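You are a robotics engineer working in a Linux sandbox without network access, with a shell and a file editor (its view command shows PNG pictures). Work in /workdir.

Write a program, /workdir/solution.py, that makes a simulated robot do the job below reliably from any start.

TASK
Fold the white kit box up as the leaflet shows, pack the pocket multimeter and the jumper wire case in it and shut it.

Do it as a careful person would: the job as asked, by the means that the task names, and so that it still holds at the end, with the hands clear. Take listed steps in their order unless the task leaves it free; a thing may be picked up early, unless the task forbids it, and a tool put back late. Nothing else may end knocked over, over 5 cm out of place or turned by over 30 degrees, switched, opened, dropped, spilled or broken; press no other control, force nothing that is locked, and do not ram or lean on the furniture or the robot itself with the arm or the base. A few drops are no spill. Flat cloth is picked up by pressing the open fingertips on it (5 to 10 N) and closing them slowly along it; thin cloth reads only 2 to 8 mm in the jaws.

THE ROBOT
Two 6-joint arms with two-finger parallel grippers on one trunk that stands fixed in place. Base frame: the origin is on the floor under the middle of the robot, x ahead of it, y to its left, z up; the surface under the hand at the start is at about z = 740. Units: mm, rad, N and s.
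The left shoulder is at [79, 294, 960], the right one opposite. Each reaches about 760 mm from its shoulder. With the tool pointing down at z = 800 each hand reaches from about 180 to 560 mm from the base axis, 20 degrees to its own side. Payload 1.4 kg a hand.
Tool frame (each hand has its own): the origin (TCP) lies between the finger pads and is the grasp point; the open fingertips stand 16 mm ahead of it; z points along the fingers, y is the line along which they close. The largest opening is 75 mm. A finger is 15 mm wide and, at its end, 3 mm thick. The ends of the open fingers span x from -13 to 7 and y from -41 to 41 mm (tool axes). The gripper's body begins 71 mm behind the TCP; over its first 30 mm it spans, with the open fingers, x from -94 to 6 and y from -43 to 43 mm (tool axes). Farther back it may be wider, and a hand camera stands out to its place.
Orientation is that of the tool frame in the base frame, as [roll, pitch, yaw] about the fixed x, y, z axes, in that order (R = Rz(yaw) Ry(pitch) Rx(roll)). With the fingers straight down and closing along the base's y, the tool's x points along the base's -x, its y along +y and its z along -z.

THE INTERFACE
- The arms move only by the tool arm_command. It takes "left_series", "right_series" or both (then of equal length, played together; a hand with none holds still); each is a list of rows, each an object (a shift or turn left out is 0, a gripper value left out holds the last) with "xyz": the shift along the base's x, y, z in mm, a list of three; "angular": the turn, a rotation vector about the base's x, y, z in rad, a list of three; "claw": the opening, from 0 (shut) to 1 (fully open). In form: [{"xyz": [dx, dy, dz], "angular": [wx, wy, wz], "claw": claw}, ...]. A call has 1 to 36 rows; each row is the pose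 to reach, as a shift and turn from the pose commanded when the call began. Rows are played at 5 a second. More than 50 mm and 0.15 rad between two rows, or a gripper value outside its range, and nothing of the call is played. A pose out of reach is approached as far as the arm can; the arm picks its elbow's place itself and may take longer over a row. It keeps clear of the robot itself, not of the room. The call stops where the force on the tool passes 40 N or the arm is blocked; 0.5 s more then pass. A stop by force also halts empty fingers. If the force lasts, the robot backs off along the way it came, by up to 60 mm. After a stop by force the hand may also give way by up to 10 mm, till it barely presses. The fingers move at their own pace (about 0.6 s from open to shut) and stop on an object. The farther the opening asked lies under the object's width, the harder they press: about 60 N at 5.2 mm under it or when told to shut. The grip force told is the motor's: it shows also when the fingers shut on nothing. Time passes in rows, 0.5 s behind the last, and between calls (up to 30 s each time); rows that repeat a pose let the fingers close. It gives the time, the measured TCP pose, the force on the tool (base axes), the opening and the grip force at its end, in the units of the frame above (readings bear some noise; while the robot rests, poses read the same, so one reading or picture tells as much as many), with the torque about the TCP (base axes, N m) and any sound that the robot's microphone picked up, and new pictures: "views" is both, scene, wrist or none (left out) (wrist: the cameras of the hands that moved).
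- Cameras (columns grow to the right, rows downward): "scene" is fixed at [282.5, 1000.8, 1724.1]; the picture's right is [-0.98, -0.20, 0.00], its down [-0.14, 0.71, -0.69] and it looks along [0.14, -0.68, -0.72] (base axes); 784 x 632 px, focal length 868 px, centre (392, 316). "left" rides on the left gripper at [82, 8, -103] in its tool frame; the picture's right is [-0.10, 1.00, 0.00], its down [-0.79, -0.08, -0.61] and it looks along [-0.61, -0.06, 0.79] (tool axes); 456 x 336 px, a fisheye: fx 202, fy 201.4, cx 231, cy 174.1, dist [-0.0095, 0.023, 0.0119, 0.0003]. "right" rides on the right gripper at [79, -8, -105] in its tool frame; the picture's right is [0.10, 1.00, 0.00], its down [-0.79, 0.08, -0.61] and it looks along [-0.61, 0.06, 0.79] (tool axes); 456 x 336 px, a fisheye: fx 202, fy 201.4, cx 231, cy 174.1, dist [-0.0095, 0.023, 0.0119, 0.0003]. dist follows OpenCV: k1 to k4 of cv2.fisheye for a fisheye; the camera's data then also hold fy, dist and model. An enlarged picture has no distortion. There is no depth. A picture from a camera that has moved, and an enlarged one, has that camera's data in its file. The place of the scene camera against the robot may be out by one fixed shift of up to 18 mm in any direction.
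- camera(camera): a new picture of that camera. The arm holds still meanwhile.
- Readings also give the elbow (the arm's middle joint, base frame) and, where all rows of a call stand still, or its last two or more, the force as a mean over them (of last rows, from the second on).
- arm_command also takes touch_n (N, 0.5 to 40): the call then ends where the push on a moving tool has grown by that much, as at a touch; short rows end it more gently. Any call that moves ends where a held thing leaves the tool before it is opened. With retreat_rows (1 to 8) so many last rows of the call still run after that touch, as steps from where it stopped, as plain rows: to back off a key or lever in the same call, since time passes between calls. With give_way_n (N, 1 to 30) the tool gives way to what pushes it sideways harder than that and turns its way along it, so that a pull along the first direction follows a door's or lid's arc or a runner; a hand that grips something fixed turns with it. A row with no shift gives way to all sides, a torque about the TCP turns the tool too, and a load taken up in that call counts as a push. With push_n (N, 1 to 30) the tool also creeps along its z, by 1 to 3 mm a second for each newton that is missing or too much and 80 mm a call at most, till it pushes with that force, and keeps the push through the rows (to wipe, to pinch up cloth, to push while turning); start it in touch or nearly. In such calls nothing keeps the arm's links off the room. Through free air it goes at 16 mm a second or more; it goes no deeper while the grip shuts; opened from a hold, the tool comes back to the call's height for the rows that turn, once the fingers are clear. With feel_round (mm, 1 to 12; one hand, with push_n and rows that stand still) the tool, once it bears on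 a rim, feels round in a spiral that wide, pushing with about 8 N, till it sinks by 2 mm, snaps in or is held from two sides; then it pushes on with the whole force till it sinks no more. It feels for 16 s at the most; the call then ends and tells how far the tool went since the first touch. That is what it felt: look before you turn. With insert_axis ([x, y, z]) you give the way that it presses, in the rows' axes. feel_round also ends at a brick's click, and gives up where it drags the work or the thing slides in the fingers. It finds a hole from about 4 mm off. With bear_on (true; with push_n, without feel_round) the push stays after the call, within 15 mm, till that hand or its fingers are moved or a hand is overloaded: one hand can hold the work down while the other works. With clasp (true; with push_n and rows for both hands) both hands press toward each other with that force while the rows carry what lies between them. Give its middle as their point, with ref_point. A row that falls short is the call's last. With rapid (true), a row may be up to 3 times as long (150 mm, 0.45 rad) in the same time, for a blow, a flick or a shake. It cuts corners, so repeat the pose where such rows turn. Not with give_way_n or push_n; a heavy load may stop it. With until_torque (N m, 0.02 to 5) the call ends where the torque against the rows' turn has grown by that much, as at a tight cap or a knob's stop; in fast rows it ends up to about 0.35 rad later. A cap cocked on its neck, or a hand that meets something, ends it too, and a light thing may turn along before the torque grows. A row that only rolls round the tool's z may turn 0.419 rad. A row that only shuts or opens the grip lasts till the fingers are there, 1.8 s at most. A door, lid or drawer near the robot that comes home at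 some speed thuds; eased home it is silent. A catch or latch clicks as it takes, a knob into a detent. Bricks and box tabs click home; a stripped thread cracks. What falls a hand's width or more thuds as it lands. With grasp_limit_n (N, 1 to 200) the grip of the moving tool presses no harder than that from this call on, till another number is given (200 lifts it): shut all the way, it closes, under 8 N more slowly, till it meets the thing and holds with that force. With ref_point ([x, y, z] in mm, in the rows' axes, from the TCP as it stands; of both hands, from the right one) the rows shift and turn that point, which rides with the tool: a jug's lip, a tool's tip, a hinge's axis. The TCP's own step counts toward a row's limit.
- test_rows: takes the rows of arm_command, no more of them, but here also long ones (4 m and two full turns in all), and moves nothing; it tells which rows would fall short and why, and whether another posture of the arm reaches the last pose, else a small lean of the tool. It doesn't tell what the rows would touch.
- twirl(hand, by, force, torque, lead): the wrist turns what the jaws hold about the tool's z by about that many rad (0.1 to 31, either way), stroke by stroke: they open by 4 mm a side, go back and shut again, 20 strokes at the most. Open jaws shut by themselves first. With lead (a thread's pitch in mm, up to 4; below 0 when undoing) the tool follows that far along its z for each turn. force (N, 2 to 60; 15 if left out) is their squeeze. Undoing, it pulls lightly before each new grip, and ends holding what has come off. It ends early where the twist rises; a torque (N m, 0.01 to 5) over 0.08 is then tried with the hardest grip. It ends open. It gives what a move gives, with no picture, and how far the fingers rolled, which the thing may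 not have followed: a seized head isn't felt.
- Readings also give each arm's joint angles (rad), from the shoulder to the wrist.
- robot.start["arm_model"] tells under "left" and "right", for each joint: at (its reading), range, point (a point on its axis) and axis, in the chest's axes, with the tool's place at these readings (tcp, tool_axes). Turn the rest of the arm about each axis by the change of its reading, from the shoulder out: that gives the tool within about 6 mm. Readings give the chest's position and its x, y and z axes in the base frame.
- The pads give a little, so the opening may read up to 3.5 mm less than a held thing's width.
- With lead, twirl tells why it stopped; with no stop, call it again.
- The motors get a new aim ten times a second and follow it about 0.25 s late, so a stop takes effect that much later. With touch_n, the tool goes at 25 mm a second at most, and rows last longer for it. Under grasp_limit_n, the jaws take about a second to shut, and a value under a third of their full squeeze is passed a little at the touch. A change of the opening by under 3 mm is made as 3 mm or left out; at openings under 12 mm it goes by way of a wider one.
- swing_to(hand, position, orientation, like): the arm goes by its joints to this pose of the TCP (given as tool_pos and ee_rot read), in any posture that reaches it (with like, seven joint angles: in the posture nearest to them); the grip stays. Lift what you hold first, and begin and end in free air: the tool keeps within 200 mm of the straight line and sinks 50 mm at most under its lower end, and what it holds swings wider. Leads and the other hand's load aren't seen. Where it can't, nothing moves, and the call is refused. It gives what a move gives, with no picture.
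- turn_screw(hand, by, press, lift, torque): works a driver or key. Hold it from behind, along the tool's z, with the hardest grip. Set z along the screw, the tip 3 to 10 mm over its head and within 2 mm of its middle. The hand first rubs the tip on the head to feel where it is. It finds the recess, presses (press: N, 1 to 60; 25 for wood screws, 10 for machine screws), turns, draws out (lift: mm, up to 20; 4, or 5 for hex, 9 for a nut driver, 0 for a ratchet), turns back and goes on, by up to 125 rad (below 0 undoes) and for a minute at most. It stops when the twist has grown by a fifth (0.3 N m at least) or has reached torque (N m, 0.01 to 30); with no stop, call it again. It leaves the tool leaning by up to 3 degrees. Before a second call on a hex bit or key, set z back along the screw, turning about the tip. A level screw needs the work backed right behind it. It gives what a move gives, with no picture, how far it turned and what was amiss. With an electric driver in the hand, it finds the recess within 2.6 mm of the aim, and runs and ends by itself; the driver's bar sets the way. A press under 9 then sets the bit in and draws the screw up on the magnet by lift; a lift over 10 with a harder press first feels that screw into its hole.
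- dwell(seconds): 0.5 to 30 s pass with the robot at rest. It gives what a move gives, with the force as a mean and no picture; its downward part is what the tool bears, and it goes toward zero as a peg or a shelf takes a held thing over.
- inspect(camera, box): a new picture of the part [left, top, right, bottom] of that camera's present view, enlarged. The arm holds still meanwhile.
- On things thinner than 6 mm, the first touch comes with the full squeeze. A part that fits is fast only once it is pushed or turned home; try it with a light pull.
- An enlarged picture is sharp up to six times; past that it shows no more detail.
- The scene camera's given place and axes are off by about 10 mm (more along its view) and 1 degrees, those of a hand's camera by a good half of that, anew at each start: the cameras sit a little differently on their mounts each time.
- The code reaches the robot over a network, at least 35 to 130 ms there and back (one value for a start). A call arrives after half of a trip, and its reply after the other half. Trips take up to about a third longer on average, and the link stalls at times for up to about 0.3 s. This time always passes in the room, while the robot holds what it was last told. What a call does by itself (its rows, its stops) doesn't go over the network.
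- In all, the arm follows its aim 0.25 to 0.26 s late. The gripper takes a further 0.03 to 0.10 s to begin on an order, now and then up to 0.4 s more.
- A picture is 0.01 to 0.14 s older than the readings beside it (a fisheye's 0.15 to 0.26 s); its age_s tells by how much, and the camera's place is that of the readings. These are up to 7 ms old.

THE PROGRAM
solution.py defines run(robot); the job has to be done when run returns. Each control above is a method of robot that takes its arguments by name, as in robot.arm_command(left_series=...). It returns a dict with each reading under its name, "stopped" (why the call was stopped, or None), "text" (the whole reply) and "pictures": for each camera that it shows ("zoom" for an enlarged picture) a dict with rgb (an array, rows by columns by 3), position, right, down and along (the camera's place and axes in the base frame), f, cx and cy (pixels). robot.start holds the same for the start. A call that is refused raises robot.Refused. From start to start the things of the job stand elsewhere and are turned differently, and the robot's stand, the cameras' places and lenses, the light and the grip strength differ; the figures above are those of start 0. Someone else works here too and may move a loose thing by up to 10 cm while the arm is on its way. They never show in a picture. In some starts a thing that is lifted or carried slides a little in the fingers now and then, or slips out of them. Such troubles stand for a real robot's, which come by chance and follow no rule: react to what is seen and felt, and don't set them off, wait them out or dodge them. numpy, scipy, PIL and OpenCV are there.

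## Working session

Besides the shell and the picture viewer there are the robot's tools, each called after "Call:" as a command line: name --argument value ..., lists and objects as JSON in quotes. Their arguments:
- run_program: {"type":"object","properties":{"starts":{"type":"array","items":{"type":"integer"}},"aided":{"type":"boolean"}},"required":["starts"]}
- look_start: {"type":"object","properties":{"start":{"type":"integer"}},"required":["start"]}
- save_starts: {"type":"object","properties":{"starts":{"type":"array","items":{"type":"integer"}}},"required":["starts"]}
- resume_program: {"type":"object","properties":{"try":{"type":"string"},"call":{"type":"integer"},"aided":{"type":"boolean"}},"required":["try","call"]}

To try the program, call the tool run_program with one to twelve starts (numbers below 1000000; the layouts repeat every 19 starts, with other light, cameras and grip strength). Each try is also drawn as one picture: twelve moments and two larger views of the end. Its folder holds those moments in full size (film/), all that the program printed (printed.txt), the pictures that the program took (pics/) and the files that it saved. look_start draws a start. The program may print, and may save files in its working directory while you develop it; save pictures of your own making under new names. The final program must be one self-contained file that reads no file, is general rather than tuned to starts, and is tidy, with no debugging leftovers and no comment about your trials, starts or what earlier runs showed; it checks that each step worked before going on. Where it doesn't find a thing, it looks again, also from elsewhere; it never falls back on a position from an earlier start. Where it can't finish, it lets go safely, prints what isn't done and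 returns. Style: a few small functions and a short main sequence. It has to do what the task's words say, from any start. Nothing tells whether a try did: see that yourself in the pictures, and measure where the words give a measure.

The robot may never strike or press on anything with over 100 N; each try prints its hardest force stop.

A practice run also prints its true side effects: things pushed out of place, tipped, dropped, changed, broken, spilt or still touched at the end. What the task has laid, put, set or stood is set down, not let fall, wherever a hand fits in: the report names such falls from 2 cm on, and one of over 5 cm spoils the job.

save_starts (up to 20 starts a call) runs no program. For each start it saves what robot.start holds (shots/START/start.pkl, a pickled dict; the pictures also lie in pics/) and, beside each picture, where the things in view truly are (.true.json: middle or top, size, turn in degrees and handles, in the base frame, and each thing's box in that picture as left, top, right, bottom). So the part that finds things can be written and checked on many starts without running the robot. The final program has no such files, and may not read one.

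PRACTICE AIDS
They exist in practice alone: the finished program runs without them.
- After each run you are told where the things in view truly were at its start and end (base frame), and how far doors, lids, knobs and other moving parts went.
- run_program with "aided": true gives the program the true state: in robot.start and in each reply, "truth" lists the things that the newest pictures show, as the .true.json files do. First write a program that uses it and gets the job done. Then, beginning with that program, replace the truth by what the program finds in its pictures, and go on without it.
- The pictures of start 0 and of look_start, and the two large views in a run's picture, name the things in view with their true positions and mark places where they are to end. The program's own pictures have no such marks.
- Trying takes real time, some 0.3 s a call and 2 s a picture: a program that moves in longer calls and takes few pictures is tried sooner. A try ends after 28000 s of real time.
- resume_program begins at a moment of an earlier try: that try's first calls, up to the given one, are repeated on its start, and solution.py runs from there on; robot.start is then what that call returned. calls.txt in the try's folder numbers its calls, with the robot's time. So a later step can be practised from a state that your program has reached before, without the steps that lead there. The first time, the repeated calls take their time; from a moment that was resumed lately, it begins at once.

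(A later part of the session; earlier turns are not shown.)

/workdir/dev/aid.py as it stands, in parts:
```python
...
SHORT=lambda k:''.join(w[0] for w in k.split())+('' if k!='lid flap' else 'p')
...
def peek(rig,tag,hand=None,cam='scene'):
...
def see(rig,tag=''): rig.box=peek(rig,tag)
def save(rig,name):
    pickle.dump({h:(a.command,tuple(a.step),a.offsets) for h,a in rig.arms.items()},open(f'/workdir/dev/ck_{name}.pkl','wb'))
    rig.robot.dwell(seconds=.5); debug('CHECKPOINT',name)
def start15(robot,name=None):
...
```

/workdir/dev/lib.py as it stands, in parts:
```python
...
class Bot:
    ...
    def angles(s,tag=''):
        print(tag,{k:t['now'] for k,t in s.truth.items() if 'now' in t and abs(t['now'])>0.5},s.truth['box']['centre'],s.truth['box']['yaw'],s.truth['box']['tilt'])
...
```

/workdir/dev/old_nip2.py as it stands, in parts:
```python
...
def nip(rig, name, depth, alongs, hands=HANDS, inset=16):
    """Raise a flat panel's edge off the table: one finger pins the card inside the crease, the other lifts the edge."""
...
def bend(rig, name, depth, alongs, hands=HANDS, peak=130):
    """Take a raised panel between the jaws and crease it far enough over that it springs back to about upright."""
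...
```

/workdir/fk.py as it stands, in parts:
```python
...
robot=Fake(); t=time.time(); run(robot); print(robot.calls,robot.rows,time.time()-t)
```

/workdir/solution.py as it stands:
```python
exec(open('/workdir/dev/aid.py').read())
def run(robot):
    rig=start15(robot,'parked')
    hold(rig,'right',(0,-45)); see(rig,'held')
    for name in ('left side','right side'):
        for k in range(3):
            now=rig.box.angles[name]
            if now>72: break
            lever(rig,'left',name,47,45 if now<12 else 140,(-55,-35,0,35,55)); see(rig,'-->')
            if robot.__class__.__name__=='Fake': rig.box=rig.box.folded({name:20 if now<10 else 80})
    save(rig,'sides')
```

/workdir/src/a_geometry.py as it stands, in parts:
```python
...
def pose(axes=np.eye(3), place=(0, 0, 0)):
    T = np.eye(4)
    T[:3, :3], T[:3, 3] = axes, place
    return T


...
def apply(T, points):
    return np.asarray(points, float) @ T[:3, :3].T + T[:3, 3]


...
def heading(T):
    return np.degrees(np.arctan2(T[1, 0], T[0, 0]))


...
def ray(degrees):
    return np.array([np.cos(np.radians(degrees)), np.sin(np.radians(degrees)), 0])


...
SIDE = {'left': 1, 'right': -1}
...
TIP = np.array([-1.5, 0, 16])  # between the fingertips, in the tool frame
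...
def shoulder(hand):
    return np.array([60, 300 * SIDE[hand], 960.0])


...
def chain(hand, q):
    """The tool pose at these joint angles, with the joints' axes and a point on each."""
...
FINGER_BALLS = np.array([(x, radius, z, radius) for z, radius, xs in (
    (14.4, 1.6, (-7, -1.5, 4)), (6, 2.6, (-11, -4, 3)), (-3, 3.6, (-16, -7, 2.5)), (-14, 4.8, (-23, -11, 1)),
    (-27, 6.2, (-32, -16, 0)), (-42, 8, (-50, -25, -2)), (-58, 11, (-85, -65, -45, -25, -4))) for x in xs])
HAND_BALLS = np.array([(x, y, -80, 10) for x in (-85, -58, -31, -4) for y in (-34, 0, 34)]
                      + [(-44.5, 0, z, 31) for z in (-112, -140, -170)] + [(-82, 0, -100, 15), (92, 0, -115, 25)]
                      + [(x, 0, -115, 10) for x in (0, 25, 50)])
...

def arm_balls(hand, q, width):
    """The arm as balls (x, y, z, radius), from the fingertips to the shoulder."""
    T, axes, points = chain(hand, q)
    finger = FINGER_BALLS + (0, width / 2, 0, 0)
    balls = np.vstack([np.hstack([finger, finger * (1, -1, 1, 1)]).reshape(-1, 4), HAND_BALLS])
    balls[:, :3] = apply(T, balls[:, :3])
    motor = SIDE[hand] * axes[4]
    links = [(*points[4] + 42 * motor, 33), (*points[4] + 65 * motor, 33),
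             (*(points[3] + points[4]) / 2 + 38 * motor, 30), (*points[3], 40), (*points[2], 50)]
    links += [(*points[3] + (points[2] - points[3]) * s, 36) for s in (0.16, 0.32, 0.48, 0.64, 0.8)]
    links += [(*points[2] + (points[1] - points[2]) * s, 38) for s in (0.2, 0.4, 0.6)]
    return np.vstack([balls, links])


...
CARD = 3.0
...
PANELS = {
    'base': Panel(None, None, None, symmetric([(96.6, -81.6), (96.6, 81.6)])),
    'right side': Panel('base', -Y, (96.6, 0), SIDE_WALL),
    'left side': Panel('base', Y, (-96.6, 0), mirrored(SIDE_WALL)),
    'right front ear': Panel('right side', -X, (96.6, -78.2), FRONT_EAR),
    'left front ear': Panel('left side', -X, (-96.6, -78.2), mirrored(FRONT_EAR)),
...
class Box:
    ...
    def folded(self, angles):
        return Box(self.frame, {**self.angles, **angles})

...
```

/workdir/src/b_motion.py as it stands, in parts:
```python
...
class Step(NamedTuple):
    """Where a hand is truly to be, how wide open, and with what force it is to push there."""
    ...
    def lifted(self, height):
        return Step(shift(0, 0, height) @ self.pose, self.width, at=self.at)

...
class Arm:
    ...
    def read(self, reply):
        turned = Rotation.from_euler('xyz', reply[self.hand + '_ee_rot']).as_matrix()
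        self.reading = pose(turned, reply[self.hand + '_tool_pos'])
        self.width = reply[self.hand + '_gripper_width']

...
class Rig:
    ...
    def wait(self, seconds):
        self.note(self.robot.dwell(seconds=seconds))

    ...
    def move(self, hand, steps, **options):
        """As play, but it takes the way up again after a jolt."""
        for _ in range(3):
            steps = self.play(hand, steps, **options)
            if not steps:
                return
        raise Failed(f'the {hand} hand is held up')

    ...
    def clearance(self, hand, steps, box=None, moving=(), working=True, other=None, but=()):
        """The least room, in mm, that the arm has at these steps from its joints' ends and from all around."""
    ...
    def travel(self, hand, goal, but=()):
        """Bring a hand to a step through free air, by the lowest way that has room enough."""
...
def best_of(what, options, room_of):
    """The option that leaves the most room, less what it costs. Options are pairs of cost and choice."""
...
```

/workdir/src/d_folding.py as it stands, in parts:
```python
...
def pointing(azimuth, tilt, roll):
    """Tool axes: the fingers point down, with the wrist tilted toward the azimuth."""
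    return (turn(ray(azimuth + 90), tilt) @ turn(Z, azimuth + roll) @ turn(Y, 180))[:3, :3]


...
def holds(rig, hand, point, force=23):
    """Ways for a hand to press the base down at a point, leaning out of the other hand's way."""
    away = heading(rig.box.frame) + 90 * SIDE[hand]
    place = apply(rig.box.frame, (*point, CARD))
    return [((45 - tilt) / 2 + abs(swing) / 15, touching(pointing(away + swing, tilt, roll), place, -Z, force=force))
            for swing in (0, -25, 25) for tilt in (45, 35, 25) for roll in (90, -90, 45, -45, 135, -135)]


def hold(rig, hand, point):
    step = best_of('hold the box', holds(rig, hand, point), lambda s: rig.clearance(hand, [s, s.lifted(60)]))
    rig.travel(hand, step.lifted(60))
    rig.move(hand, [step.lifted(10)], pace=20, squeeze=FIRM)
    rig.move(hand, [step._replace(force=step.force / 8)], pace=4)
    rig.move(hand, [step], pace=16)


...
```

```bash
cd /workdir && cat src/d_folding.py; echo ------; cat dev/old_nip2.py
```

```text
# ---------------------------------------------------------------- folding

class Grasp(NamedTuple):
    """A way to come at a panel: with which hand, where along its crease, and slanted how far along it."""
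    hand: str
    along: float
    skew: float

    def step(self, crease, point, lean, width, finger=0, force=np.zeros(3)):
        """The fingers parallel to a panel folded by lean, with a fingertip (1 inner, -1 outer, 0 both) at the point."""
        out, slant = ray(lean), ray(self.skew)
        z = -out * slant[0] + Z * slant[1]
        x = -np.copysign(1, self.skew) * (out * slant[1] + Z * slant[0])
        axes = np.array([x, cross(z, x), z]).T
        tip = np.array([5, finger * width / 2 * (axes[:, 1] @ ray(lean + 90)), 16])
        return Step(crease @ pose(axes, point + self.along * Z - axes @ tip), width, force, tip)

    def astride(self, crease, angle, radius, width, force=np.zeros(3)):
        return self.step(crease, radius * ray(angle), angle, width, force=force)


def grasps(hands, alongs, skews, cheap_skew=8):
    middle = np.mean(alongs)
    return [(skew / cheap_skew + abs(along - middle) / 30, Grasp(hand, along, sign * (skew + 0.01)))
            for hand in hands for along in alongs for skew in skews for sign in (1, -1)]


def other(hand):
    return HANDS[hand == 'left']


def pointing(azimuth, tilt, roll):
    """Tool axes: the fingers point down, with the wrist tilted toward the azimuth."""
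    return (turn(ray(azimuth + 90), tilt) @ turn(Z, azimuth + roll) @ turn(Y, 180))[:3, :3]


def touching(axes, point, toward, width=0, force=0):
    """The step in which the shut fingertips, coming along `toward`, touch a face at the point and push on it."""
    corners = np.array([(x, y, 16) for x in (-8, 5) for y in (-3, 3)])
    reach = corners @ axes.T @ toward
    tip = corners[reach > reach.max() - 1].mean(0)
    return Step(pose(axes, point - axes @ tip), width, force * toward, tip)


def holds(rig, hand, point, force=23):
    """Ways for a hand to press the base down at a point, leaning out of the other hand's way."""
    away = heading(rig.box.frame) + 90 * SIDE[hand]
    place = apply(rig.box.frame, (*point, CARD))
    return [((45 - tilt) / 2 + abs(swing) / 15, touching(pointing(away + swing, tilt, roll), place, -Z, force=force))
            for swing in (0, -25, 25) for tilt in (45, 35, 25) for roll in (90, -90, 45, -45, 135, -135)]


def hold(rig, hand, point):
    step = best_of('hold the box', holds(rig, hand, point), lambda s: rig.clearance(hand, [s, s.lifted(60)]))
    rig.travel(hand, step.lifted(60))
    rig.move(hand, [step.lifted(10)], pace=20, squeeze=FIRM)
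    rig.move(hand, [step._replace(force=step.force / 8)], pace=4)
    rig.move(hand, [step], pace=16)


def let_go(rig, hand):
    step = rig.arms[hand].step
    rig.move(hand, [step.lifted(0), step.lifted(60)], pace=20)


def levering(grasp, crease, depth, now, peak, stiffness=310, width=60):
    """Steps in which the outer pad comes against a panel's edge at the table and pushes it round the crease."""
    bite = min(depth * ray(now)[1], 16)
    lean, firm = (86, 13) if bite < 10 else (82, 5)

    def at(angle):
        tip = depth * ray(angle) + 1.5 * ray(angle - 90) - bite * ray(max(lean, angle))
        turning = stiffness * np.radians(angle - max(now, angle / 2 - 8)) / (depth - bite)
        force = turning * ray(angle + 90) - firm * np.interp(angle, (15, 45, lean), (1, 0.3, 0)) * ray(angle / 4)
        return grasp.step(crease, tip, lean, width, -1, crease[:3, :3] @ force)

    start = at(now)
    outside = start.lifted(0).moved(9 * crease[:3, 0])
    down = -(4 if bite < 10 else 2) * Z
    coming = [outside.lifted(55), outside.lifted(9), outside._replace(force=down),
              start._replace(force=start.force / 3 + down), start._replace(force=start.force + down), start]
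    return coming, [at(angle) for angle in np.linspace(now, peak, 2 + int((peak - now) / 10))]


def lever(rig, hand, name, depth, peak, alongs):
    crease, now = rig.box.crease(name), rig.box.angles[name]
    grasp = best_of('fold the ' + name, grasps([hand], alongs, (0, 12, 24), 3), lambda g: rig.clearance(
        hand, sum(levering(g, crease, depth, now, peak), [])[::2], moving=[name]))
    coming, arc = levering(grasp, crease, depth, now, peak)
    rig.travel(hand, coming[0])
    rig.move(hand, coming[1:2], pace=20)
    rig.move(hand, coming[2:4], pace=4)
    rig.move(hand, coming[4:], pace=10)
    peek(rig, 'at edge', hand, None)
    rig.move(hand, arc, pace=4 if now < 10 else 8)
    rig.wait(5)
    peek(rig, 'peak', hand)
    back = arc[::-1][:len(arc) // 2 + 2]
    free = back[-1].lifted(0).moved(8 * crease[:3, 0])
    rig.move(hand, back + [free, free.lifted(55)], pace=14)
------


# ---------------------------------------------------------------- folding

class Grasp(NamedTuple):
    """A way to come at a panel: with which hand, where along its crease, and slanted how far along it."""
    hand: str
    along: float
    skew: float

    def step(self, crease, point, lean, width, finger=0, force=np.zeros(3)):
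        """The fingers parallel to a panel folded by lean, with a fingertip (1 inner, -1 outer, 0 both) at the point."""
        out, slant = ray(lean), ray(self.skew)
        z = -out * slant[0] + Z * slant[1]
        x = -np.copysign(1, self.skew) * (out * slant[1] + Z * slant[0])
        axes = np.array([x, cross(z, x), z]).T
        tip = np.array([5, finger * width / 2 * (axes[:, 1] @ ray(lean + 90)), 16])
        return Step(crease @ pose(axes, point + self.along * Z - axes @ tip), width, force, tip)

    def astride(self, crease, angle, radius, width, force=np.zeros(3)):
        return self.step(crease, radius * ray(angle), angle, width, force=force)


def grasps(hands, alongs, skews, cheap_skew=8):
    middle = np.mean(alongs)
    return [(skew / cheap_skew + abs(along - middle) / 30, Grasp(hand, along, sign * (skew + 0.01)))
            for hand in hands for along in alongs for skew in skews for sign in (1, -1)]


def other(hand):
    return HANDS[hand == 'left']


def pointing(azimuth, tilt, roll):
    """Tool axes: the fingers point down, with the wrist tilted toward the azimuth."""
    return (turn(ray(azimuth + 90), tilt) @ turn(Z, azimuth + roll) @ turn(Y, 180))[:3, :3]


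def touching(axes, point, toward, width=0, force=0):
    """The step in which the shut fingertips, coming along `toward`, touch a face at the point and push on it."""
    corners = np.array([(x, y, 16) for x in (-8, 5) for y in (-3, 3)])
    reach = corners @ axes.T @ toward
    tip = corners[reach > reach.max() - 1].mean(0)
    return Step(pose(axes, point - axes @ tip), width, force * toward, tip)


def holds(rig, hand, point, force=18):
    """Ways for a hand to press the base down at a point, leaning out of the other hand's way."""
    away = heading(rig.box.frame) + 90 * SIDE[hand]
    place = apply(rig.box.frame, (*point, CARD))
    return [((45 - tilt) / 2 + abs(swing) / 15, touching(pointing(away + swing, tilt, roll), place, -Z, force=force))
            for swing in (0, -25, 25) for tilt in (45, 35, 25) for roll in (90, -90, 45, -45, 135, -135)]


def hold(rig, hand, point):
    step = best_of('hold the box', holds(rig, hand, point), lambda s: rig.clearance(hand, [s, s.lifted(60)]))
    rig.travel(hand, step.lifted(60))
    rig.move(hand, [step.lifted(10)], pace=20, squeeze=FIRM)
    rig.move(hand, [step._replace(force=step.force / 8)], pace=4)
    rig.move(hand, [step], pace=16)


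def let_go(rig, hand):
    step = rig.arms[hand].step
    rig.move(hand, [step.lifted(0), step.lifted(60)], pace=20)


def nip(rig, name, depth, alongs, hands=HANDS, inset=16):
    """Raise a flat panel's edge off the table: one finger pins the card inside the crease, the other lifts the edge."""
    crease = rig.box.crease(name)
    width = min(depth + inset + 7, WIDEST)
    pin = np.array([-inset, CARD / 2, 0])

    def steps(grasp):
        down = grasp.step(crease, pin, 87.2, width, 1)
        pressed = [down._replace(force=-force * Z, at=down.at * (1, share, 1)) for force, share in ((3, 0), (18, 0.55))]
        rocked = [grasp.step(crease, pin, lean, width - 8, 1, -18 * Z) for lean in (88, 91, 100, 110, 119)]
        return [down.lifted(50), down.lifted(10)] + pressed + rocked

    grasp = best_of('raise the ' + name, grasps(hands, alongs, (0, 12, 24), 2), lambda g: rig.clearance(
        g.hand, steps(g), other=parked(other(g.hand))))
    hand, (above, near, touching, pressing, *rocked) = grasp.hand, steps(grasp)
    rig.park(other(hand))
    rig.travel(hand, above)
    rig.move(hand, [near], pace=20)
    stages = [(touching, 4), (pressing, 14), (pressing._replace(width=0), 14)]
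    stages += [(step._replace(width=0), pace) for step, pace in zip(rocked, (3, 3, 9, 9, 7))]
    arm = rig.arms[hand]
    held = all(not rig.play(hand, [step], pace=pace, squeeze=10) and arm.width > depth - 15 for step, pace in stages)
    if held:
        rig.wait(5)
    peek(rig, 'rocked', hand)
    last = arm.step._replace(width=min(arm.width + 8, WIDEST))
    rig.play(hand, [last], squeeze=FIRM)
    rig.move(hand, [last.lifted(0), last.lifted(50)], pace=20)
    return held


def pinching(grasp, crease, depth, now, lean=84):
    """Steps that take a raised edge between the jaws: the outer pad carries it up while they close."""
    bite = min(depth * ray(now)[1], 22)
    ready = grasp.step(crease, depth * ray(now) - (bite + 1.5) * ray(lean) + 9 * X, lean, 56, -1)
    closing = []
    for width in (32, 20, 11, 3):
        angle = max(now, lean - np.degrees(np.arctan2(width - 3, bite)))
        step = grasp.step(crease, depth * ray(angle) - bite * ray(lean) - ray(lean + 90), lean, width, -1, -3 * Z)
        closing.append(step._replace(width=0))
    return [ready.back(55), ready.back(10), ready._replace(force=-3 * Z)], closing, depth - bite


def pinch(rig, hand, opened, closing):
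    rig.travel(hand, opened[0])
    rig.move(hand, opened[1:2], pace=20)
    rig.move(hand, opened[2:], pace=4)
    rig.move(hand, closing[:1], pace=50, squeeze=14)
    rig.wait(1.5)
    rig.move(hand, closing[1:], pace=4)
    held = rig.grip(hand, 0)
    peek(rig, 'gripped', hand)
    return 1 < held < 7


def swinging(grasp, crease, start, end, radius, force=-2 * Z):
    return [grasp.astride(crease, angle, radius, 0, force) for angle in np.linspace(start, end, 2 + int(abs(end - start) / 10))]


def bend(rig, name, depth, alongs, hands=HANDS, peak=130):
    """Take a raised panel between the jaws and crease it far enough over that it springs back to about upright."""
    crease, now = rig.box.crease(name), rig.box.angles[name]

    def steps(grasp):
        opened, closing, radius = pinching(grasp, crease, depth, now)
        return opened, closing, swinging(grasp, crease, 85, peak, radius), swinging(grasp, crease, peak, 82, radius)

    grasp = best_of('bend the ' + name, grasps(hands, alongs, (0, 15, 25, 35)), lambda g: rig.clearance(
        g.hand, sum(steps(g), [])[::2], moving=[name], other=parked(other(g.hand))))
    hand, (opened, closing, over, back) = grasp.hand, steps(grasp)
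    rig.park(other(hand))
    pinch(rig, hand, opened, closing)
    rig.move(hand, over, pace=25, rest=1)
    rig.wait(8)
    peek(rig, 'peak', hand)
    rig.move(hand, back, pace=25, rest=1)
    rig.grip(hand, 30)
    rig.move(hand, [rig.arms[hand].step.back(50)], pace=20)
```

```bash
cd /workdir && cat dev/aid.py; echo -----; cat dev/fake.py; echo ----; cat fk.py; echo ----; cat last.sh; cat mont.py; echo; ls shots/15 shots/15/pics; cat shots/15/pics/*scene*.true.json | head -80
```

```text
# development harness: builds the namespace from src/*.py, with truth-based beliefs
import glob,pickle,os,json
for f in sorted(glob.glob('/workdir/src/*.py')): exec(compile(open(f).read(),f,'exec'))
np.set_printoptions(suppress=True,precision=1,linewidth=200)
RIG=[None]
def fmt(a):
    if isinstance(a,(float,np.floating)): return round(float(a),1)
    if isinstance(a,tuple): return tuple(fmt(x) for x in a)
    if isinstance(a,dict): return {k:fmt(v) for k,v in a.items()}
    return a
def debug(*a): print(*[fmt(x) for x in a],flush=True)
def describe(o):
    if isinstance(o,Step): return f"z{np.round(o.pose[:3,2],2).tolist()} x{np.round(o.pose[:3,0],2).tolist()}"
    if isinstance(o,tuple): return ' '.join(str(describe(x)) for x in o)
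    return fmt(o)
TRUTH={}
def true_box(reply):
    for t in reply.get('truth') or []: TRUTH[t['name'].replace('white kit box','').strip() or 'base']=t
    new={t['name'].replace('white kit box','').strip() or 'base':t for t in reply.get('truth') or []}
    ang={k:t['now'] for k,t in TRUTH.items() if 'now' in t}
    b=TRUTH['base']; x0=np.r_[b['centre'][:2],b['yaw']]
    flat=Box(pose(),ang)
    loc=[];tgt=[]
    for k,t in new.items():
        if 'pivot' in t:
            a=flat.crease(k); loc.append((a[:3,3],a[:3,2])); tgt.append(t['pivot'])
    def res(x):
        B=on_table(*x); out=[x[:2]-x0[:2],[(x[2]-x0[2])*.7]]
        for (p,a),t in zip(loc,tgt): out.append(np.cross(apply(B,p)-t,B[:3,:3]@a))
        return np.concatenate(out)
    x=least_squares(res,x0).x
    return Box(on_table(*x),ang)
SHORT=lambda k:''.join(w[0] for w in k.split())+('' if k!='lid flap' else 'p')
def show(box): return f"{box.frame[0,3]:.0f},{box.frame[1,3]:.0f},{heading(box.frame):.1f} "+(f"z{TRUTH['base']['centre'][2]} t{TRUTH['base']['tilt']} " if TRUTH['base']['centre'][2]>742 else '')+' '.join(f'{SHORT(k)}={v:.0f}' for k,v in box.angles.items() if abs(v)>1)
def peek(rig,tag,hand=None,cam='scene'):
    box=true_box(rig.robot.camera(camera=cam)) if cam else rig.box
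    s=''
    if hand:
        a=rig.arms[hand]; B=inverse(box.frame); e=B[:3,:3]@(a.pose[:3,3]-a.step.pose[:3,3]); de=np.degrees(B[:3,:3]@rotvec(a.pose[:3,:3]@a.step.pose[:3,:3].T))
        s=f" | {hand[0]} {apply(B@a.pose,(5,a.width/2,16))}{apply(B@a.pose,(5,-a.width/2,16))} e{e}{de} w{a.width} F{np.round(rig.reply[hand+'_contact_force']).astype(int)}"
        s=' '.join(s.split())
    debug(f"[{rig.reply['time_s']}]",tag,show(box)+s)
    return box
def see(rig,tag=''): rig.box=peek(rig,tag)
def save(rig,name):
    pickle.dump({h:(a.command,tuple(a.step),a.offsets) for h,a in rig.arms.items()},open(f'/workdir/dev/ck_{name}.pkl','wb'))
    rig.robot.dwell(seconds=.5); debug('CHECKPOINT',name)
def start15(robot,name=None):
    rig=Rig(robot); RIG[0]=rig; rig.reply=robot.start
    for h,o in (('left',[0.04,0.5,-0.45,0.28,-0.65,-5.03]),('right',[-1.16,2.22,-2.56,3.6,0.17,-3.37])):
        a=rig.arms[h]; a.offsets=np.radians(o); a.step=Step(a.pose,a.width)
    if name:
        for h,(c,s,o) in pickle.load(open(f'/workdir/dev/ck_{name}.pkl','rb')).items(): rig.arms[h].command=c; rig.arms[h].step=Step(*s)
    rig.things['leaflet']=Block('leaflet',on_table(635,175,11)@turn(Y,27),(0,-210,0),(150,210,297))
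    see(rig,'start')
    return rig
-----
# offline stand-in for the robot: follows commands exactly
exec(open('/workdir/dev/aid.py').read())
class Fake:
    def __init__(s,n=15):
        s.start=pickle.load(open(f'/workdir/shots/{n}/start.pkl','rb')); s.r=dict(s.start); s.n=n; s.rows=0; s.calls=0
        s.r['truth']=json.load(open(f'/workdir/shots/{n}/pics/000_scene.true.json'))['things']
    def arm_command(s,**k):
        s.calls+=1
        for h in HANDS:
            if h+'_series' in k:
                r=k[h+'_series'][-1]; s.rows+=len(k[h+'_series'])
                s.r[h+'_tool_pos']=np.array(s.r[h+'_tool_pos'])+r['xyz']
                s.r[h+'_ee_rot']=(Rotation.from_rotvec(r['angular'])*Rotation.from_euler('xyz',s.r[h+'_ee_rot'])).as_euler('xyz')
                s.r[h+'_gripper_width']=max(2,r['claw']*75)
        return s.r
    def dwell(s,**k): return s.r
    def camera(s,**k): return s.r
----
exec(open('/workdir/dev/fake.py').read())
import time
src=open('/workdir/solution.py').read().split('\n',1)[1]; exec(src)
def save(*a): pass
_see=see
def peek(*a,**k): pass
def see(rig,tag=''):
    if rig.box is None: rig.box=true_box(rig.robot.camera())
robot=Fake(); t=time.time(); run(robot); print(robot.calls,robot.rows,time.time()-t)
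----
#!/bin/bash
cat $(ls -d /workdir/runs/* | tail -1)/printed.txt | cut -c1-${2:-200} | head -${1:-60}
import sys
from PIL import Image, ImageDraw
def mont(files,out,cols=3,w=600):
    ims=[Image.open(f).convert('RGB') for f in files]
    h=max(int(i.height*w/i.width) for i in ims)
    W=Image.new('RGB',(w*cols,h*((len(ims)+cols-1)//cols)))
    for k,(i,f) in enumerate(zip(ims,files)):
        j=i.resize((w,int(i.height*w/i.width)),Image.LANCZOS)
        ImageDraw.Draw(j).text((3,3),f.split('/')[-1],fill=(255,255,0))
        W.paste(j,(k%cols*w,k//cols*h))
    W.save(out)
if __name__=='__main__':
    mont(sys.argv[3:],'m.png',int(sys.argv[1]),int(sys.argv[2]))

shots/15:
pics
start.pkl

shots/15/pics:
000_left.json
000_left.png
000_left.true.json
000_right.json
000_right.png
000_right.true.json
000_scene.json
000_scene.png
000_scene.true.json
{"time_s": 0.0, "things": [{"name": "white kit box", "centre": [408.0, 105.0, 741.0], "size": [193.0, 163.0, 3.0], "yaw": 5.0, "tilt": 0, "foot_top_z": [740.0, 743.0], "box": [313, 300, 434, 438]}, {"name": "pocket multimeter", "centre": [339.0, -268.0, 751.0], "size": [54.0, 108.0, 23.0], "yaw": -165.0, "tilt": 0, "foot_top_z": [740.0, 763.0], "box": [590, 382, 659, 437]}, {"name": "white kit box inside", "top": [408.0, 107.0, 743.0], "size": [166.0, 126.0], "yaw": 5.0}, {"name": "jumper wire case", "centre": [467.0, -211.0, 749.0], "size": [50.0, 115.0, 18.0], "yaw": 131.0, "tilt": 0, "foot_top_z": [740.0, 758.0], "box": [544, 293, 615, 364]}, {"name": "white kit box inner wall", "centre": [421.0, -53.0, 741.0], "handles": [[422.0, -68.0, 741.0]], "moves": "turns", "axis": [-1.0, -0.08, 0.0], "pivot": [419.0, -30.0, 741.0], "now": 0.0, "shut_open": [90.0, 0.0], "box": [455, 298, 502, 421]}, {"name": "white kit box wall top", "centre":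 [419.0, -26.0, 741.0], "moves": "turns", "axis": [-1.0, -0.08, 0.0], "pivot": [419.0, -23.0, 741.0], "now": -0.0, "shut_open": [90.0, 0.0], "box": [451, 299, 471, 421]}, {"name": "white kit box left front ear", "centre": [297.0, -12.0, 741.0], "handles": [[309.0, -34.0, 741.0]], "moves": "turns", "axis": [-1.0, -0.08, 0.0], "pivot": [294.0, 17.0, 741.0], "now": -0.0, "shut_open": [90.0, 0.0], "box": [432, 425, 477, 458]}, {"name": "white kit box lid flap", "centre": [383.0, 405.0, 741.0], "handles": [[382.0, 417.0, 741.0]], "moves": "turns", "axis": [1.0, 0.08, 0.0], "pivot": [385.0, 386.0, 741.0], "now": 0.0, "shut_open": [90.0, 0.0], "box": [152, 327, 180, 444]}, {"name": "white kit box front wall", "centre": [417.0, 0.0, 741.0], "moves": "turns", "axis": [-1.0, -0.08, 0.0], "pivot": [415.0, 24.0, 741.0], "now": -0.0, "shut_open": [90.0, 0.0], "box": [420, 297, 468, 427]}, {"name": "white kit box left lid wing", "centre": [281.0, 304.0, 741.0], "handles": [[268.0, 313.0, 741.0]], "moves": "turns", "axis": [-0.08, 1.0, 0.0], "pivot": [300.0, 302.0, 741.0], "now": 0.0, "shut_open": [90.0, 0.0], "box": [184, 437, 283, 474]}, {"name": "white kit box lid", "centre": [391.0, 310.0, 741.0], "moves": "turns", "axis": [1.0, 0.08, 0.0], "pivot": [398.0, 234.0, 741.0], "now": 0.0, "shut_open": [90.0, 0.0], "box": [179, 315, 287, 448]}, {"name": "white kit box right front ear", "centre": [537.0, 8.0, 741.0], "handles": [[534.0, -15.0, 741.0]], "moves": "turns", "axis": [-1.0, -0.08, 0.0], "pivot": [535.0, 37.0, 741.0], "now": -0.0, "shut_open": [90.0, 0.0], "box": [415, 271, 456, 299]}, {"name": "white kit box left back ear", "centre": [280.0, 200.0, 741.0], "handles": [[288.0, 221.0, 741.0]], "moves": "turns", "axis": [1.0, 0.08, 0.0], "pivot": [281.0, 173.0, 741.0], "now": 0.0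, "shut_open": [90.0, 0.0], "box": [285, 439, 325, 471]}, {"name": "white kit box left side", "centre": [288.0, 95.0, 741.0], "moves": "turns", "axis": [-0.08, 1.0, 0.0], "pivot": [312.0, 97.0, 741.0], "now": 0.0, "shut_open": [90.0, 0.0], "box": [323, 426, 436, 470]}, {"name": "white kit box right lid wing", "centre": [501.0, 322.0, 741.0], "handles": [[513.0, 334.0, 741.0]], "moves": "turns", "axis": [0.08, -1.0, 0.0], "pivot": [483.0, 318.0, 741.0], "now": 0.0, "shut_open": [90.0, 0.0], "box": [184, 294, 277, 323]}, {"name": "white kit box back wall", "centre": [399.0, 210.0, 741.0], "moves": "turns", "axis": [1.0, 0.08, 0.0], "pivot": [401.0, 187.0, 741.0], "now": -0.0, "shut_open": [90.0, 0.0], "box": [281, 310, 321, 440]}]}
```

View /workdir/start0/pics/000_scene.png

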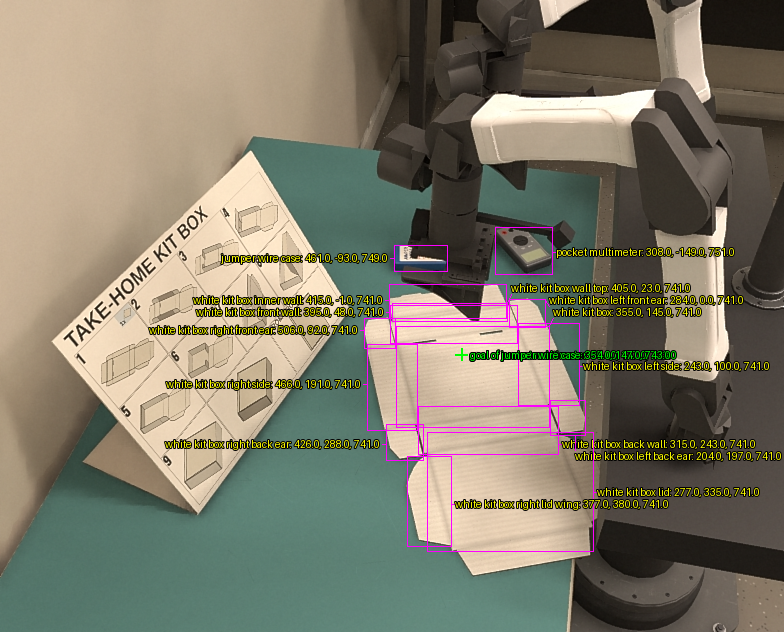

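```bash
cd /workdir && cp src/d_folding.py dev/old_lever2.py && cp dev/old_nip2.py src/d_folding.py && python - <<'E'
s=open('src/d_folding.py').read()
s=s.replace("def holds(rig, hand, point, force=18)","def holds(rig, hand, point, force=23)")
s=s.replace("def bend(rig, name, depth, alongs, hands=HANDS, peak=130):","def bend(rig, name, depth, alongs, hands=HANDS, peak=130, hold=8):").replace("rig.wait(8)","rig.wait(hold)")
open('src/d_folding.py','w').write(s)
E
cat > solution.py <<'E'
exec(open('/workdir/dev/aid.py').read())
def run(robot):
    rig=start15(robot,'parked')
    for name,t in (('right side',30),('left side',8)):
        for k in range(5):
            if rig.box.angles[name]>14: break
            ok=nip(rig,name,47,(-35,0,35)); see(rig,f'--> {ok}')
            if robot.__class__.__name__=='Fake': rig.box=rig.box.folded({name:20})
        bend(rig,name,47,(-35,0,35),hold=t); see(rig,'==>')
        if robot.__class__.__name__=='Fake': rig.box=rig.box.folded({name:75})
    rig.wait(30); see(rig,'later')
    save(rig,'sides')
E
python fk.py
```

```text
plan raise the right side left -35 0.0 31.1 joints
plan bend the right side left 0 15.0 19.2 joints
plan raise the left side left 0 -0.0 56.2 joints
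plan bend the left side left 0 -15.0 28.4 joints
34 201 0.4041328430175781
```

Call:
resume_program --try "022_start15" --call 4 --aided true

```text
start 15: the program ran to its end; ended at 336 s after 147 calls; force stops 0; side effects: none; picture: runs/035_start15/film.png
truly, at the start (base frame, mm): white kit box middle [408.0, 105.0, 741.0], turned 5.0 degrees; pocket multimeter middle [339.0, -268.0, 751.0], turned -165.0 degrees; white kit box inside top [408.0, 107.0, 743.0], turned 5.0 degrees; jumper wire case middle [467.0, -211.0, 749.0], turned 131.0 degrees; white kit box inner wall middle [421.0, -53.0, 741.0], turned to 0.0 degrees (shut 90.0, open 0.0); white kit box wall top middle [419.0, -26.0, 741.0], turned to -0.0 degrees (shut 90.0, open 0.0); white kit box left front ear middle [297.0, -12.0, 741.0], turned to -0.0 degrees (shut 90.0, open 0.0); white kit box lid flap middle [383.0, 405.0, 741.0], turned to 0.0 degrees (shut 90.0, open 0.0); white kit box front wall middle [417.0, 0.0, 741.0], turned to -0.0 degrees (shut 90.0, open 0.0); white kit box left lid wing middle [281.0, 304.0, 741.0], turned to 0.0 degrees (shut 90.0, open 0.0); white kit box lid middle [391.0, 310.0, 741.0], turned to 0.0 degrees (shut 90.0, open 0.0); white kit box right front ear middle [537.0, 8.0, 741.0], turned to -0.0 degrees (shut 90.0, open 0.0); white kit box left back ear middle [280.0, 200.0, 741.0], turned to 0.0 degrees (shut 90.0, open 0.0); white kit box left side middle [288.0, 95.0, 741.0], turned to 0.0 degrees (shut 90.0, open 0.0); white kit box right lid wing middle [501.0, 322.0, 741.0], turned to 0.0 degrees (shut 90.0, open 0.0); white kit box back wall middle [399.0, 210.0, 741.0], turned to -0.0 degrees (shut 90.0, open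 0.0)
truly, at the end (base frame, mm): white kit box middle [411.0, 101.0, 741.0], turned 5.0 degrees; pocket multimeter middle [339.0, -268.0, 751.0], turned -165.0 degrees; white kit box inside top [411.0, 103.0, 743.0], turned 5.0 degrees; jumper wire case middle [467.0, -211.0, 749.0], turned 131.0 degrees; white kit box left side middle [309.0, 92.0, 764.0], turned to 75.0 degrees (shut 90.0, open 0.0); white kit box left back ear middle [300.0, 197.0, 764.0], turned to 0.3 degrees (shut 90.0, open 0.0); white kit box left front ear middle [318.0, -15.0, 764.0], turned to 0.1 degrees (shut 90.0, open 0.0); white kit box back wall middle [402.0, 206.0, 742.0], turned to 0.0 degrees (shut 90.0, open 0.0); white kit box front wall middle [420.0, -4.0, 742.0], turned to 0.3 degrees (shut 90.0, open 0.0); white kit box wall top middle [422.0, -31.0, 742.0], turned to -0.1 degrees (shut 90.0, open 0.0); white kit box left lid wing middle [284.0, 299.0, 742.0], turned to 0.3 degrees (shut 90.0, open 0.0); white kit box inner wall middle [424.0, -57.0, 742.0], turned to -0.0 degrees (shut 90.0, open 0.0); white kit box right side middle [513.0, 110.0, 764.0], turned to 75.4 degrees (shut 90.0, open 0.0); white kit box lid middle [394.0, 306.0, 742.0], turned to -0.0 degrees (shut 90.0, open 0.0); white kit box right back ear middle [504.0, 214.0, 764.0], turned to 0.0 degrees (shut 90.0, open 0.0); white kit box right front ear middle [522.0, 3.0, 764.0], turned to -0.0 degrees (shut 90.0, open 0.0)
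truly, parts that move: white kit box inner wall turns from 90 (shut) to 0 (open) degrees: 0 at the start, 0 to 0 on the way, -0 at the end; white kit box wall top turns from 90 (shut) to 0 (open) degrees: -0 at the start, -0.1 to -0 on the way, -0.1 at the end; white kit box left front ear turns from 90 (shut) to 0 (open) degrees: -0 at the start, -0 to 0.2 on the way, 0.1 at the end; white kit box lid flap turns from 90 (shut) to 0 (open) degrees: 0 at the start, 0 to 0 on the way, 0 at the end; white kit box front wall turns from 90 (shut) to 0 (open) degrees: -0 at the start, -0 to 0.5 on the way, 0.3 at the end; white kit box left lid wing turns from 90 (shut) to 0 (open) degrees: 0 at the start, 0 to 0.3 on the way, 0.3 at the end; white kit box lid turns from 90 (shut) to 0 (open) degrees: 0 at the start, -0.2 to 0 on the way, -0 at the end; white kit box right front ear turns from 90 (shut) to 0 (open) degrees: -0 at the start, -0 to -0 on the way, -0 at the end
[7.2] start 408,105,4.7 
plan raise the right side left -35 0.0 31.2 joints
[31.2] rocked 409,105,4.7 rs=1| l [112.1 34.8 8. ][84.9 34.6 -0.9] e[-9.8 -0.4 -9.8][-0.6 1.9 0.3] w28.6 F[-1 0 19]
[34.6] --> False 409,105,4.7 rs=1
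plan raise the right side left -35 0.0 30.0 joints
[53.5] rocked 409,105,4.7 rs=3| l [112.6 32.3 6.8][90.1 32.2 -0.8] e[ -7.7 -2.7 -10.4][-0.4 1.4 0.2] w23.7 F[ 1 -1 17]
[56.8] --> False 409,105,4.7 rs=3
plan raise the right side left -35 0.0 29.6 joints
[78.5] rocked 407,105,4.4 rs=7| l [121.4 34.2 13.2][94.4 33.8 -1.4] e[ -1.7 -1.5 -12. ][-1.1 0.5 0.1] w30.7 F[ 1 0 16]
[82.0] --> False 405,105,4.3 rs=8
plan raise the right side left -35 0.0 34.4 joints
[109.7] rocked 403,105,4.1 rs=38| l [131.1 33.2 20.1][93.1 32.6 -1.1] e[ 2.7 -2.1 -8.4][-1.4 -0.1 -0.1] w43.5 F[ 2 0 16]
[113.1] --> True 403,105,4.2 rs=18
plan bend the right side left 0 15.0 30.2 joints
[126.7] gripped 381,105,3.7 rs=78| l [104.3 3.8 33.3][102.2 3.8 33.7] e[-16.7 3.8 -0.8][0.6 3.6 0.3] w2.2 F[0 1 5]
[160.3] peak 399,102,3.0 rs=128| l [76. 4.7 28. ][74.5 4.6 26.8] e[-4.1 -0.1 1. ][-0.2 1.4 -0.1] w1.9 F[-2 0 5]
[166.9] ==> 401,101,3.6 rs=76
plan raise the left side left 0 -0.0 56.8 base
[187.9] rocked 400,100,3.5 rs=76 ls=5| l [-94.3 -0.4 1.6][-96.7 -0.3 2.9] e[ 10.1 -0.6 -15.4][-1.1 -2.5 -1.1] w2.7 F[ 0 1 15]
[190.8] --> False 400,100,3.5 rs=76 ls=5
plan raise the left side left 0 -0.0 56.8 base
[211.4] rocked 399,99,3.5 rs=76 ls=9| l [-97.8 -0.5 2.2][-99.1 -0.5 2.8] e[ 8.2 -1.1 -15.2][-0.9 -2.3 -1.3] w1.4 F[ 3 1 14]
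[214.2] --> False 399,99,3.4 rs=76 ls=9
plan raise the left side left 0 -0.0 56.5 left side
[241.0] rocked 402,99,3.8 rs=76 ls=34| l [-99.6 1.5 1.8][-137. 1.6 23.8] e[-7.7 0.8 -5.4][0.2 1.4 0.1] w43.4 F[-3 -2 16]
[243.8] --> True 402,99,3.9 rs=76 ls=13
plan raise the left side left 0 -0.0 50.2 left side
[271.1] rocked 403,99,4.2 rs=76 ls=45| l [-99.2 2.4 1.7][-136.2 2.5 23.6] e[-7.9 1.8 -5.6][ 0.2 1.7 -0. ] w43.0 F[-3 1 16]
[273.9] --> True 403,99,4.1 rs=76 ls=22
plan bend the left side left 0 -15.0 31.1 joints
[285.5] gripped 412,101,5.1 rs=75 ls=79| l [-103.4 4.5 30.6][-106.6 4.6 30.3] e[ 2.5 3.8 -0.4][ 0.9 -0.8 0.2] w3.2 F[0 0 1]
[297.2] peak 411,101,4.9 rs=75 ls=127| l [-81.3 5.8 24.5][-83.4 5.8 26.2] e[2.9 5.6 1.5][ 1.3 -1.2 -0.4] w2.7 F[0 1 2]
[303.8] ==> 411,101,4.9 rs=75 ls=75
[334.5] later 411,101,4.9 rs=75 ls=75
CHECKPOINT sides
```

```bash
cd /workdir && tail -2 runs/035_start15/calls.txt | cut -c1-150; cat >> src/d_folding.py <<'E'


def pushing(crease, axes, angle, radius, along, force=0):
    """The step in which the shut fingers push on the outer face of a panel that is folded by the angle."""
    normal = crease[:3, :3] @ ray(angle + 90)
    balls = arm_fingers(0)[:18]
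    reach = ((balls[:, :3] - TIP) @ axes.T @ normal + balls[:, 3]).max()
    point = apply(crease, radius * ray(angle) + along * Z) - (reach + CARD / 2) * normal
    return Step(pose(axes, point - axes @ TIP), 0, force * normal)


def push_ear(rig, hand, name, peak=135):
    """Push an ear round its crease with the shut fingertips, so far that it springs back to about square."""
    side = PANELS[name].parent
    crease, now = rig.box.folded({side: 82}).crease(name), rig.box.angles[name]
    along = 23 * np.sign(crease[2, 2])

    def steps(axes):
        start = pushing(rig.box.crease(name), axes, now - 20, 38, along)
        arc = [pushing(crease, axes, angle, 36, along, 0.04 * (angle - max(now, angle / 2)))
               for angle in np.linspace(now, peak, 2 + int((peak - now) / 15))]
        back = [pushing(crease, axes, angle, 36, along) for angle in (peak - 25, peak - 50, peak - 75)]
        return [start.lifted(50), start], arc, back + [back[-1].lifted(50)]

    away = heading(rig.box.frame) + 90 * SIDE[hand]
    options = [(tilt / 3 + abs(roll) / 30, pointing(away + swing, tilt, roll - swing - 90 * SIDE[hand]))
               for tilt, swing in [(0, 0)] + list(itertools.product((12, 24), (0, 60, -60, 120, -120)))
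               for roll in (0, 45, -45, 90, -90)]
    axes = best_of('fold the ' + name, options, lambda a: rig.clearance(hand, sum(steps(a), [])[::2], moving=[side]))
    coming, arc, back = steps(axes)
    rig.travel(hand, coming[0])
    rig.move(hand, coming[1:], pace=15)
    rig.move(hand, arc, pace=10)
    rig.wait(6)
    peek(rig, 'peak', hand)
    rig.move(hand, back, pace=15)
E
python - <<'E'
s=open('/workdir/src/a_geometry.py').read()
s=s.replace('''def arm_balls(hand, q, width):
    """The arm as balls (x, y, z, radius), from the fingertips to the shoulder."""
    T, axes, points = chain(hand, q)
    finger = FINGER_BALLS + (0, width / 2, 0, 0)
    balls = np.vstack([np.hstack([finger, finger * (1, -1, 1, 1)]).reshape(-1, 4), HAND_BALLS])
''','''def arm_fingers(width):
    finger = FINGER_BALLS + (0, width / 2, 0, 0)
    return np.hstack([finger, finger * (1, -1, 1, 1)]).reshape(-1, 4)


def arm_balls(hand, q, width):
    """The arm as balls (x, y, z, radius), from the fingertips to the shoulder."""
    T, axes, points = chain(hand, q)
    balls = np.vstack([arm_fingers(width), HAND_BALLS])
''')
open('/workdir/src/a_geometry.py','w').write(s)
s=open('/workdir/dev/aid.py').read()
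s=s.replace("    if isinstance(o,Step):","    if isinstance(o,np.ndarray) and o.shape==(3,3): o=Step(pose(o),0)\n    if isinstance(o,Step):")
s+='''
def sim(rig,**a):
    if rig.robot.__class__.__name__=='Fake': rig.box=rig.box.folded({LONG[k]:v for k,v in a.items()})
LONG={SHORT(k):k for k in PANELS}
'''
open('/workdir/dev/aid.py','w').write(s)
E
cat > solution.py <<'E'
exec(open('/workdir/dev/aid.py').read())
def run(robot):
    rig=start15(robot,'sides'); sim(rig,rs=75,ls=75)
    hold(rig,'left',(0,35)); see(rig,'held')
    for name in ('right front ear','left front ear'):
        push_ear(rig,'right',name); see(rig,'-->'); sim(rig,**{SHORT(name):75})
    save(rig,'ears')
E
python fk.py
```

```text
150 334.5 s camera
151 335.6 s dwell
plan hold the box z[0.06, -0.7, -0.71] x[-1.0, -0.08, -0.0] 25.2 right back ear
plan fold the right front ear z[0.33, 0.23, -0.91] x[-0.94, -0.04, -0.35] 43.0 joints
plan fold the left front ear z[0.0, 0.0, -1.0] x[-1.0, -0.08, -0.0] 18.8 stand
12 146 0.2692427635192871
```

Call:
resume_program --try "035_start15" --call 151 --aided true

```text
start 15: the program ran to its end; ended at 387 s after 21 calls; force stops 0; side effects: kit box is still touched; picture: runs/036_start15/film.png
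truly, at the start (base frame, mm): white kit box middle [408.0, 105.0, 741.0], turned 5.0 degrees; pocket multimeter middle [339.0, -268.0, 751.0], turned -165.0 degrees; white kit box inside top [408.0, 107.0, 743.0], turned 5.0 degrees; jumper wire case middle [467.0, -211.0, 749.0], turned 131.0 degrees; white kit box inner wall middle [421.0, -53.0, 741.0], turned to 0.0 degrees (shut 90.0, open 0.0); white kit box wall top middle [419.0, -26.0, 741.0], turned to -0.0 degrees (shut 90.0, open 0.0); white kit box left front ear middle [297.0, -12.0, 741.0], turned to -0.0 degrees (shut 90.0, open 0.0); white kit box lid flap middle [383.0, 405.0, 741.0], turned to 0.0 degrees (shut 90.0, open 0.0); white kit box front wall middle [417.0, 0.0, 741.0], turned to -0.0 degrees (shut 90.0, open 0.0); white kit box left lid wing middle [281.0, 304.0, 741.0], turned to 0.0 degrees (shut 90.0, open 0.0); white kit box lid middle [391.0, 310.0, 741.0], turned to 0.0 degrees (shut 90.0, open 0.0); white kit box right front ear middle [537.0, 8.0, 741.0], turned to -0.0 degrees (shut 90.0, open 0.0); white kit box left back ear middle [280.0, 200.0, 741.0], turned to 0.0 degrees (shut 90.0, open 0.0); white kit box left side middle [288.0, 95.0, 741.0], turned to 0.0 degrees (shut 90.0, open 0.0); white kit box right lid wing middle [501.0, 322.0, 741.0], turned to 0.0 degrees (shut 90.0, open 0.0); white kit box back wall middle [399.0, 210.0, 741.0], turned to -0.0 degrees (shut 90.0, open 0.0)
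truly, at the end (base frame, mm): white kit box middle [411.0, 101.0, 741.0], turned 5.0 degrees; pocket multimeter middle [339.0, -268.0, 751.0], turned -165.0 degrees; white kit box inside top [411.0, 103.0, 743.0], turned 5.0 degrees; jumper wire case middle [467.0, -211.0, 749.0], turned 131.0 degrees; white kit box back wall middle [402.0, 206.0, 741.0], turned to 0.2 degrees (shut 90.0, open 0.0); white kit box left front ear middle [319.0, -14.0, 765.0], turned to 2.8 degrees (shut 90.0, open 0.0); white kit box left side middle [308.0, 92.0, 764.0], turned to 74.9 degrees (shut 90.0, open 0.0); white kit box left back ear middle [300.0, 197.0, 764.0], turned to 0.2 degrees (shut 90.0, open 0.0); white kit box right side middle [517.0, 110.0, 763.0], turned to 66.0 degrees (shut 90.0, open 0.0); white kit box front wall middle [420.0, -4.0, 742.0], turned to -0.0 degrees (shut 90.0, open 0.0); white kit box wall top middle [422.0, -31.0, 742.0], turned to -0.2 degrees (shut 90.0, open 0.0); white kit box right back ear middle [508.0, 214.0, 763.0], turned to -1.4 degrees (shut 90.0, open 0.0); white kit box inner wall middle [424.0, -57.0, 742.0], turned to 1.3 degrees (shut 90.0, open 0.0); white kit box right front ear middle [497.0, 27.0, 775.0], turned to 85.5 degrees (shut 90.0, open 0.0); white kit box lid middle [394.0, 306.0, 742.0], turned to -0.2 degrees (shut 90.0, open 0.0); white kit box left lid wing middle [284.0, 299.0, 742.0], turned to 0.3 degrees (shut 90.0, open 0.0)
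truly, parts that move: white kit box inner wall turns from 90 (shut) to 0 (open) degrees: 0 at the start, 0 to 1.3 on the way, 1.3 at the end; white kit box wall top turns from 90 (shut) to 0 (open) degrees: -0 at the start, -0.2 to 0.1 on the way, -0.2 at the end; white kit box left front ear turns from 90 (shut) to 0 (open) degrees: -0 at the start, -0 to 15.5 on the way, 2.8 at the end; white kit box lid flap turns from 90 (shut) to 0 (open) degrees: 0 at the start, 0 to 0 on the way, 0 at the end; white kit box front wall turns from 90 (shut) to 0 (open) degrees: -0 at the start, -0 to 0.5 on the way, -0 at the end; white kit box left lid wing turns from 90 (shut) to 0 (open) degrees: 0 at the start, 0 to 0.3 on the way, 0.3 at the end; white kit box lid turns from 90 (shut) to 0 (open) degrees: 0 at the start, -0.2 to 0 on the way, -0.2 at the end; white kit box right front ear turns from 90 (shut) to 0 (open) degrees: -0 at the start, -0 to 145.7 on the way, 85.5 at the end
[335.6] start 411,101,4.9 rs=75 ls=75
plan hold the box z[0.06, -0.7, -0.71] x[-1.0, -0.08, -0.0] 24.6 right back ear
[346.5] held 411,101,4.9 rs=75 ls=75
plan fold the right front ear z[0.33, 0.23, -0.91] x[-0.93, -0.04, -0.35] 41.0 joints
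[366.1] peak 411,101,4.9 rs=66 ls=75 rfe=146 rbe=-2| r [ 77.1 -46.2 38.1][ 77.1 -46.2 38.1] e[12.3 10.3 11.7][ 2.3 -3.4 -0. ] w0.0 F[ 0 -1 0]
[368.9] --> 411,101,4.9 rs=66 ls=75 rfe=86 rbe=-2
plan fold the left front ear z[0.0, 0.0, -1.0] x[-1.0, -0.08, -0.0] 21.9 stand
[383.4] peak 411,101,4.8 rs=66 ls=97 rfe=86 lfe=16 rbe=-1 iw=1| r [-106.1 -91.1 39.7][-106.1 -91.1 39.7] e[-29.2 -30.4 10.2][-6.4 6.8 0.9] w0.0 F[-1 -5 4]
[386.2] --> 411,101,4.8 rs=66 ls=75 rfe=86 lfe=3 rbe=-1 iw=1
CHECKPOINT ears
```

```bash
cd /workdir && cat runs/036_start15/calls.txt | tail -24 | cut -c1-150; ls runs/036_start15/pics runs/036_start15/film; python mont.py 2 700 runs/036_start15/pics/*scene.png
```

```text
149 334.5 s dwell
150 334.5 s camera
151 335.6 s dwell
152 335.7 s camera
153 341.8 s arm_command
154 343.0 s arm_command
155 344.7 s arm_command
156 346.5 s arm_command
157 346.6 s camera
158 353.1 s arm_command
159 354.5 s arm_command
160 359.5 s arm_command
161 366.1 s dwell
162 366.1 s camera
163 368.9 s arm_command
164 369.0 s camera
165 370.8 s arm_command
166 372.2 s arm_command
167 376.8 s arm_command
168 383.4 s dwell
169 383.4 s camera
170 386.2 s arm_command
171 386.3 s camera
172 387.4 s dwell
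runs/036_start15/film:
00_0s.png
01_29s.png
02_46s.png
03_69s.png
04_94s.png
05_122s.png
06_170s.png
07_214s.png
08_271s.png
09_336s.png
10_366s.png
11_387s.png

runs/036_start15/pics:
186_scene.json
186_scene.png
191_scene.json
191_scene.png
197_scene.json
197_scene.png
199_scene.json
199_scene.png
204_scene.json
204_scene.png
206_scene.json
206_scene.png
```

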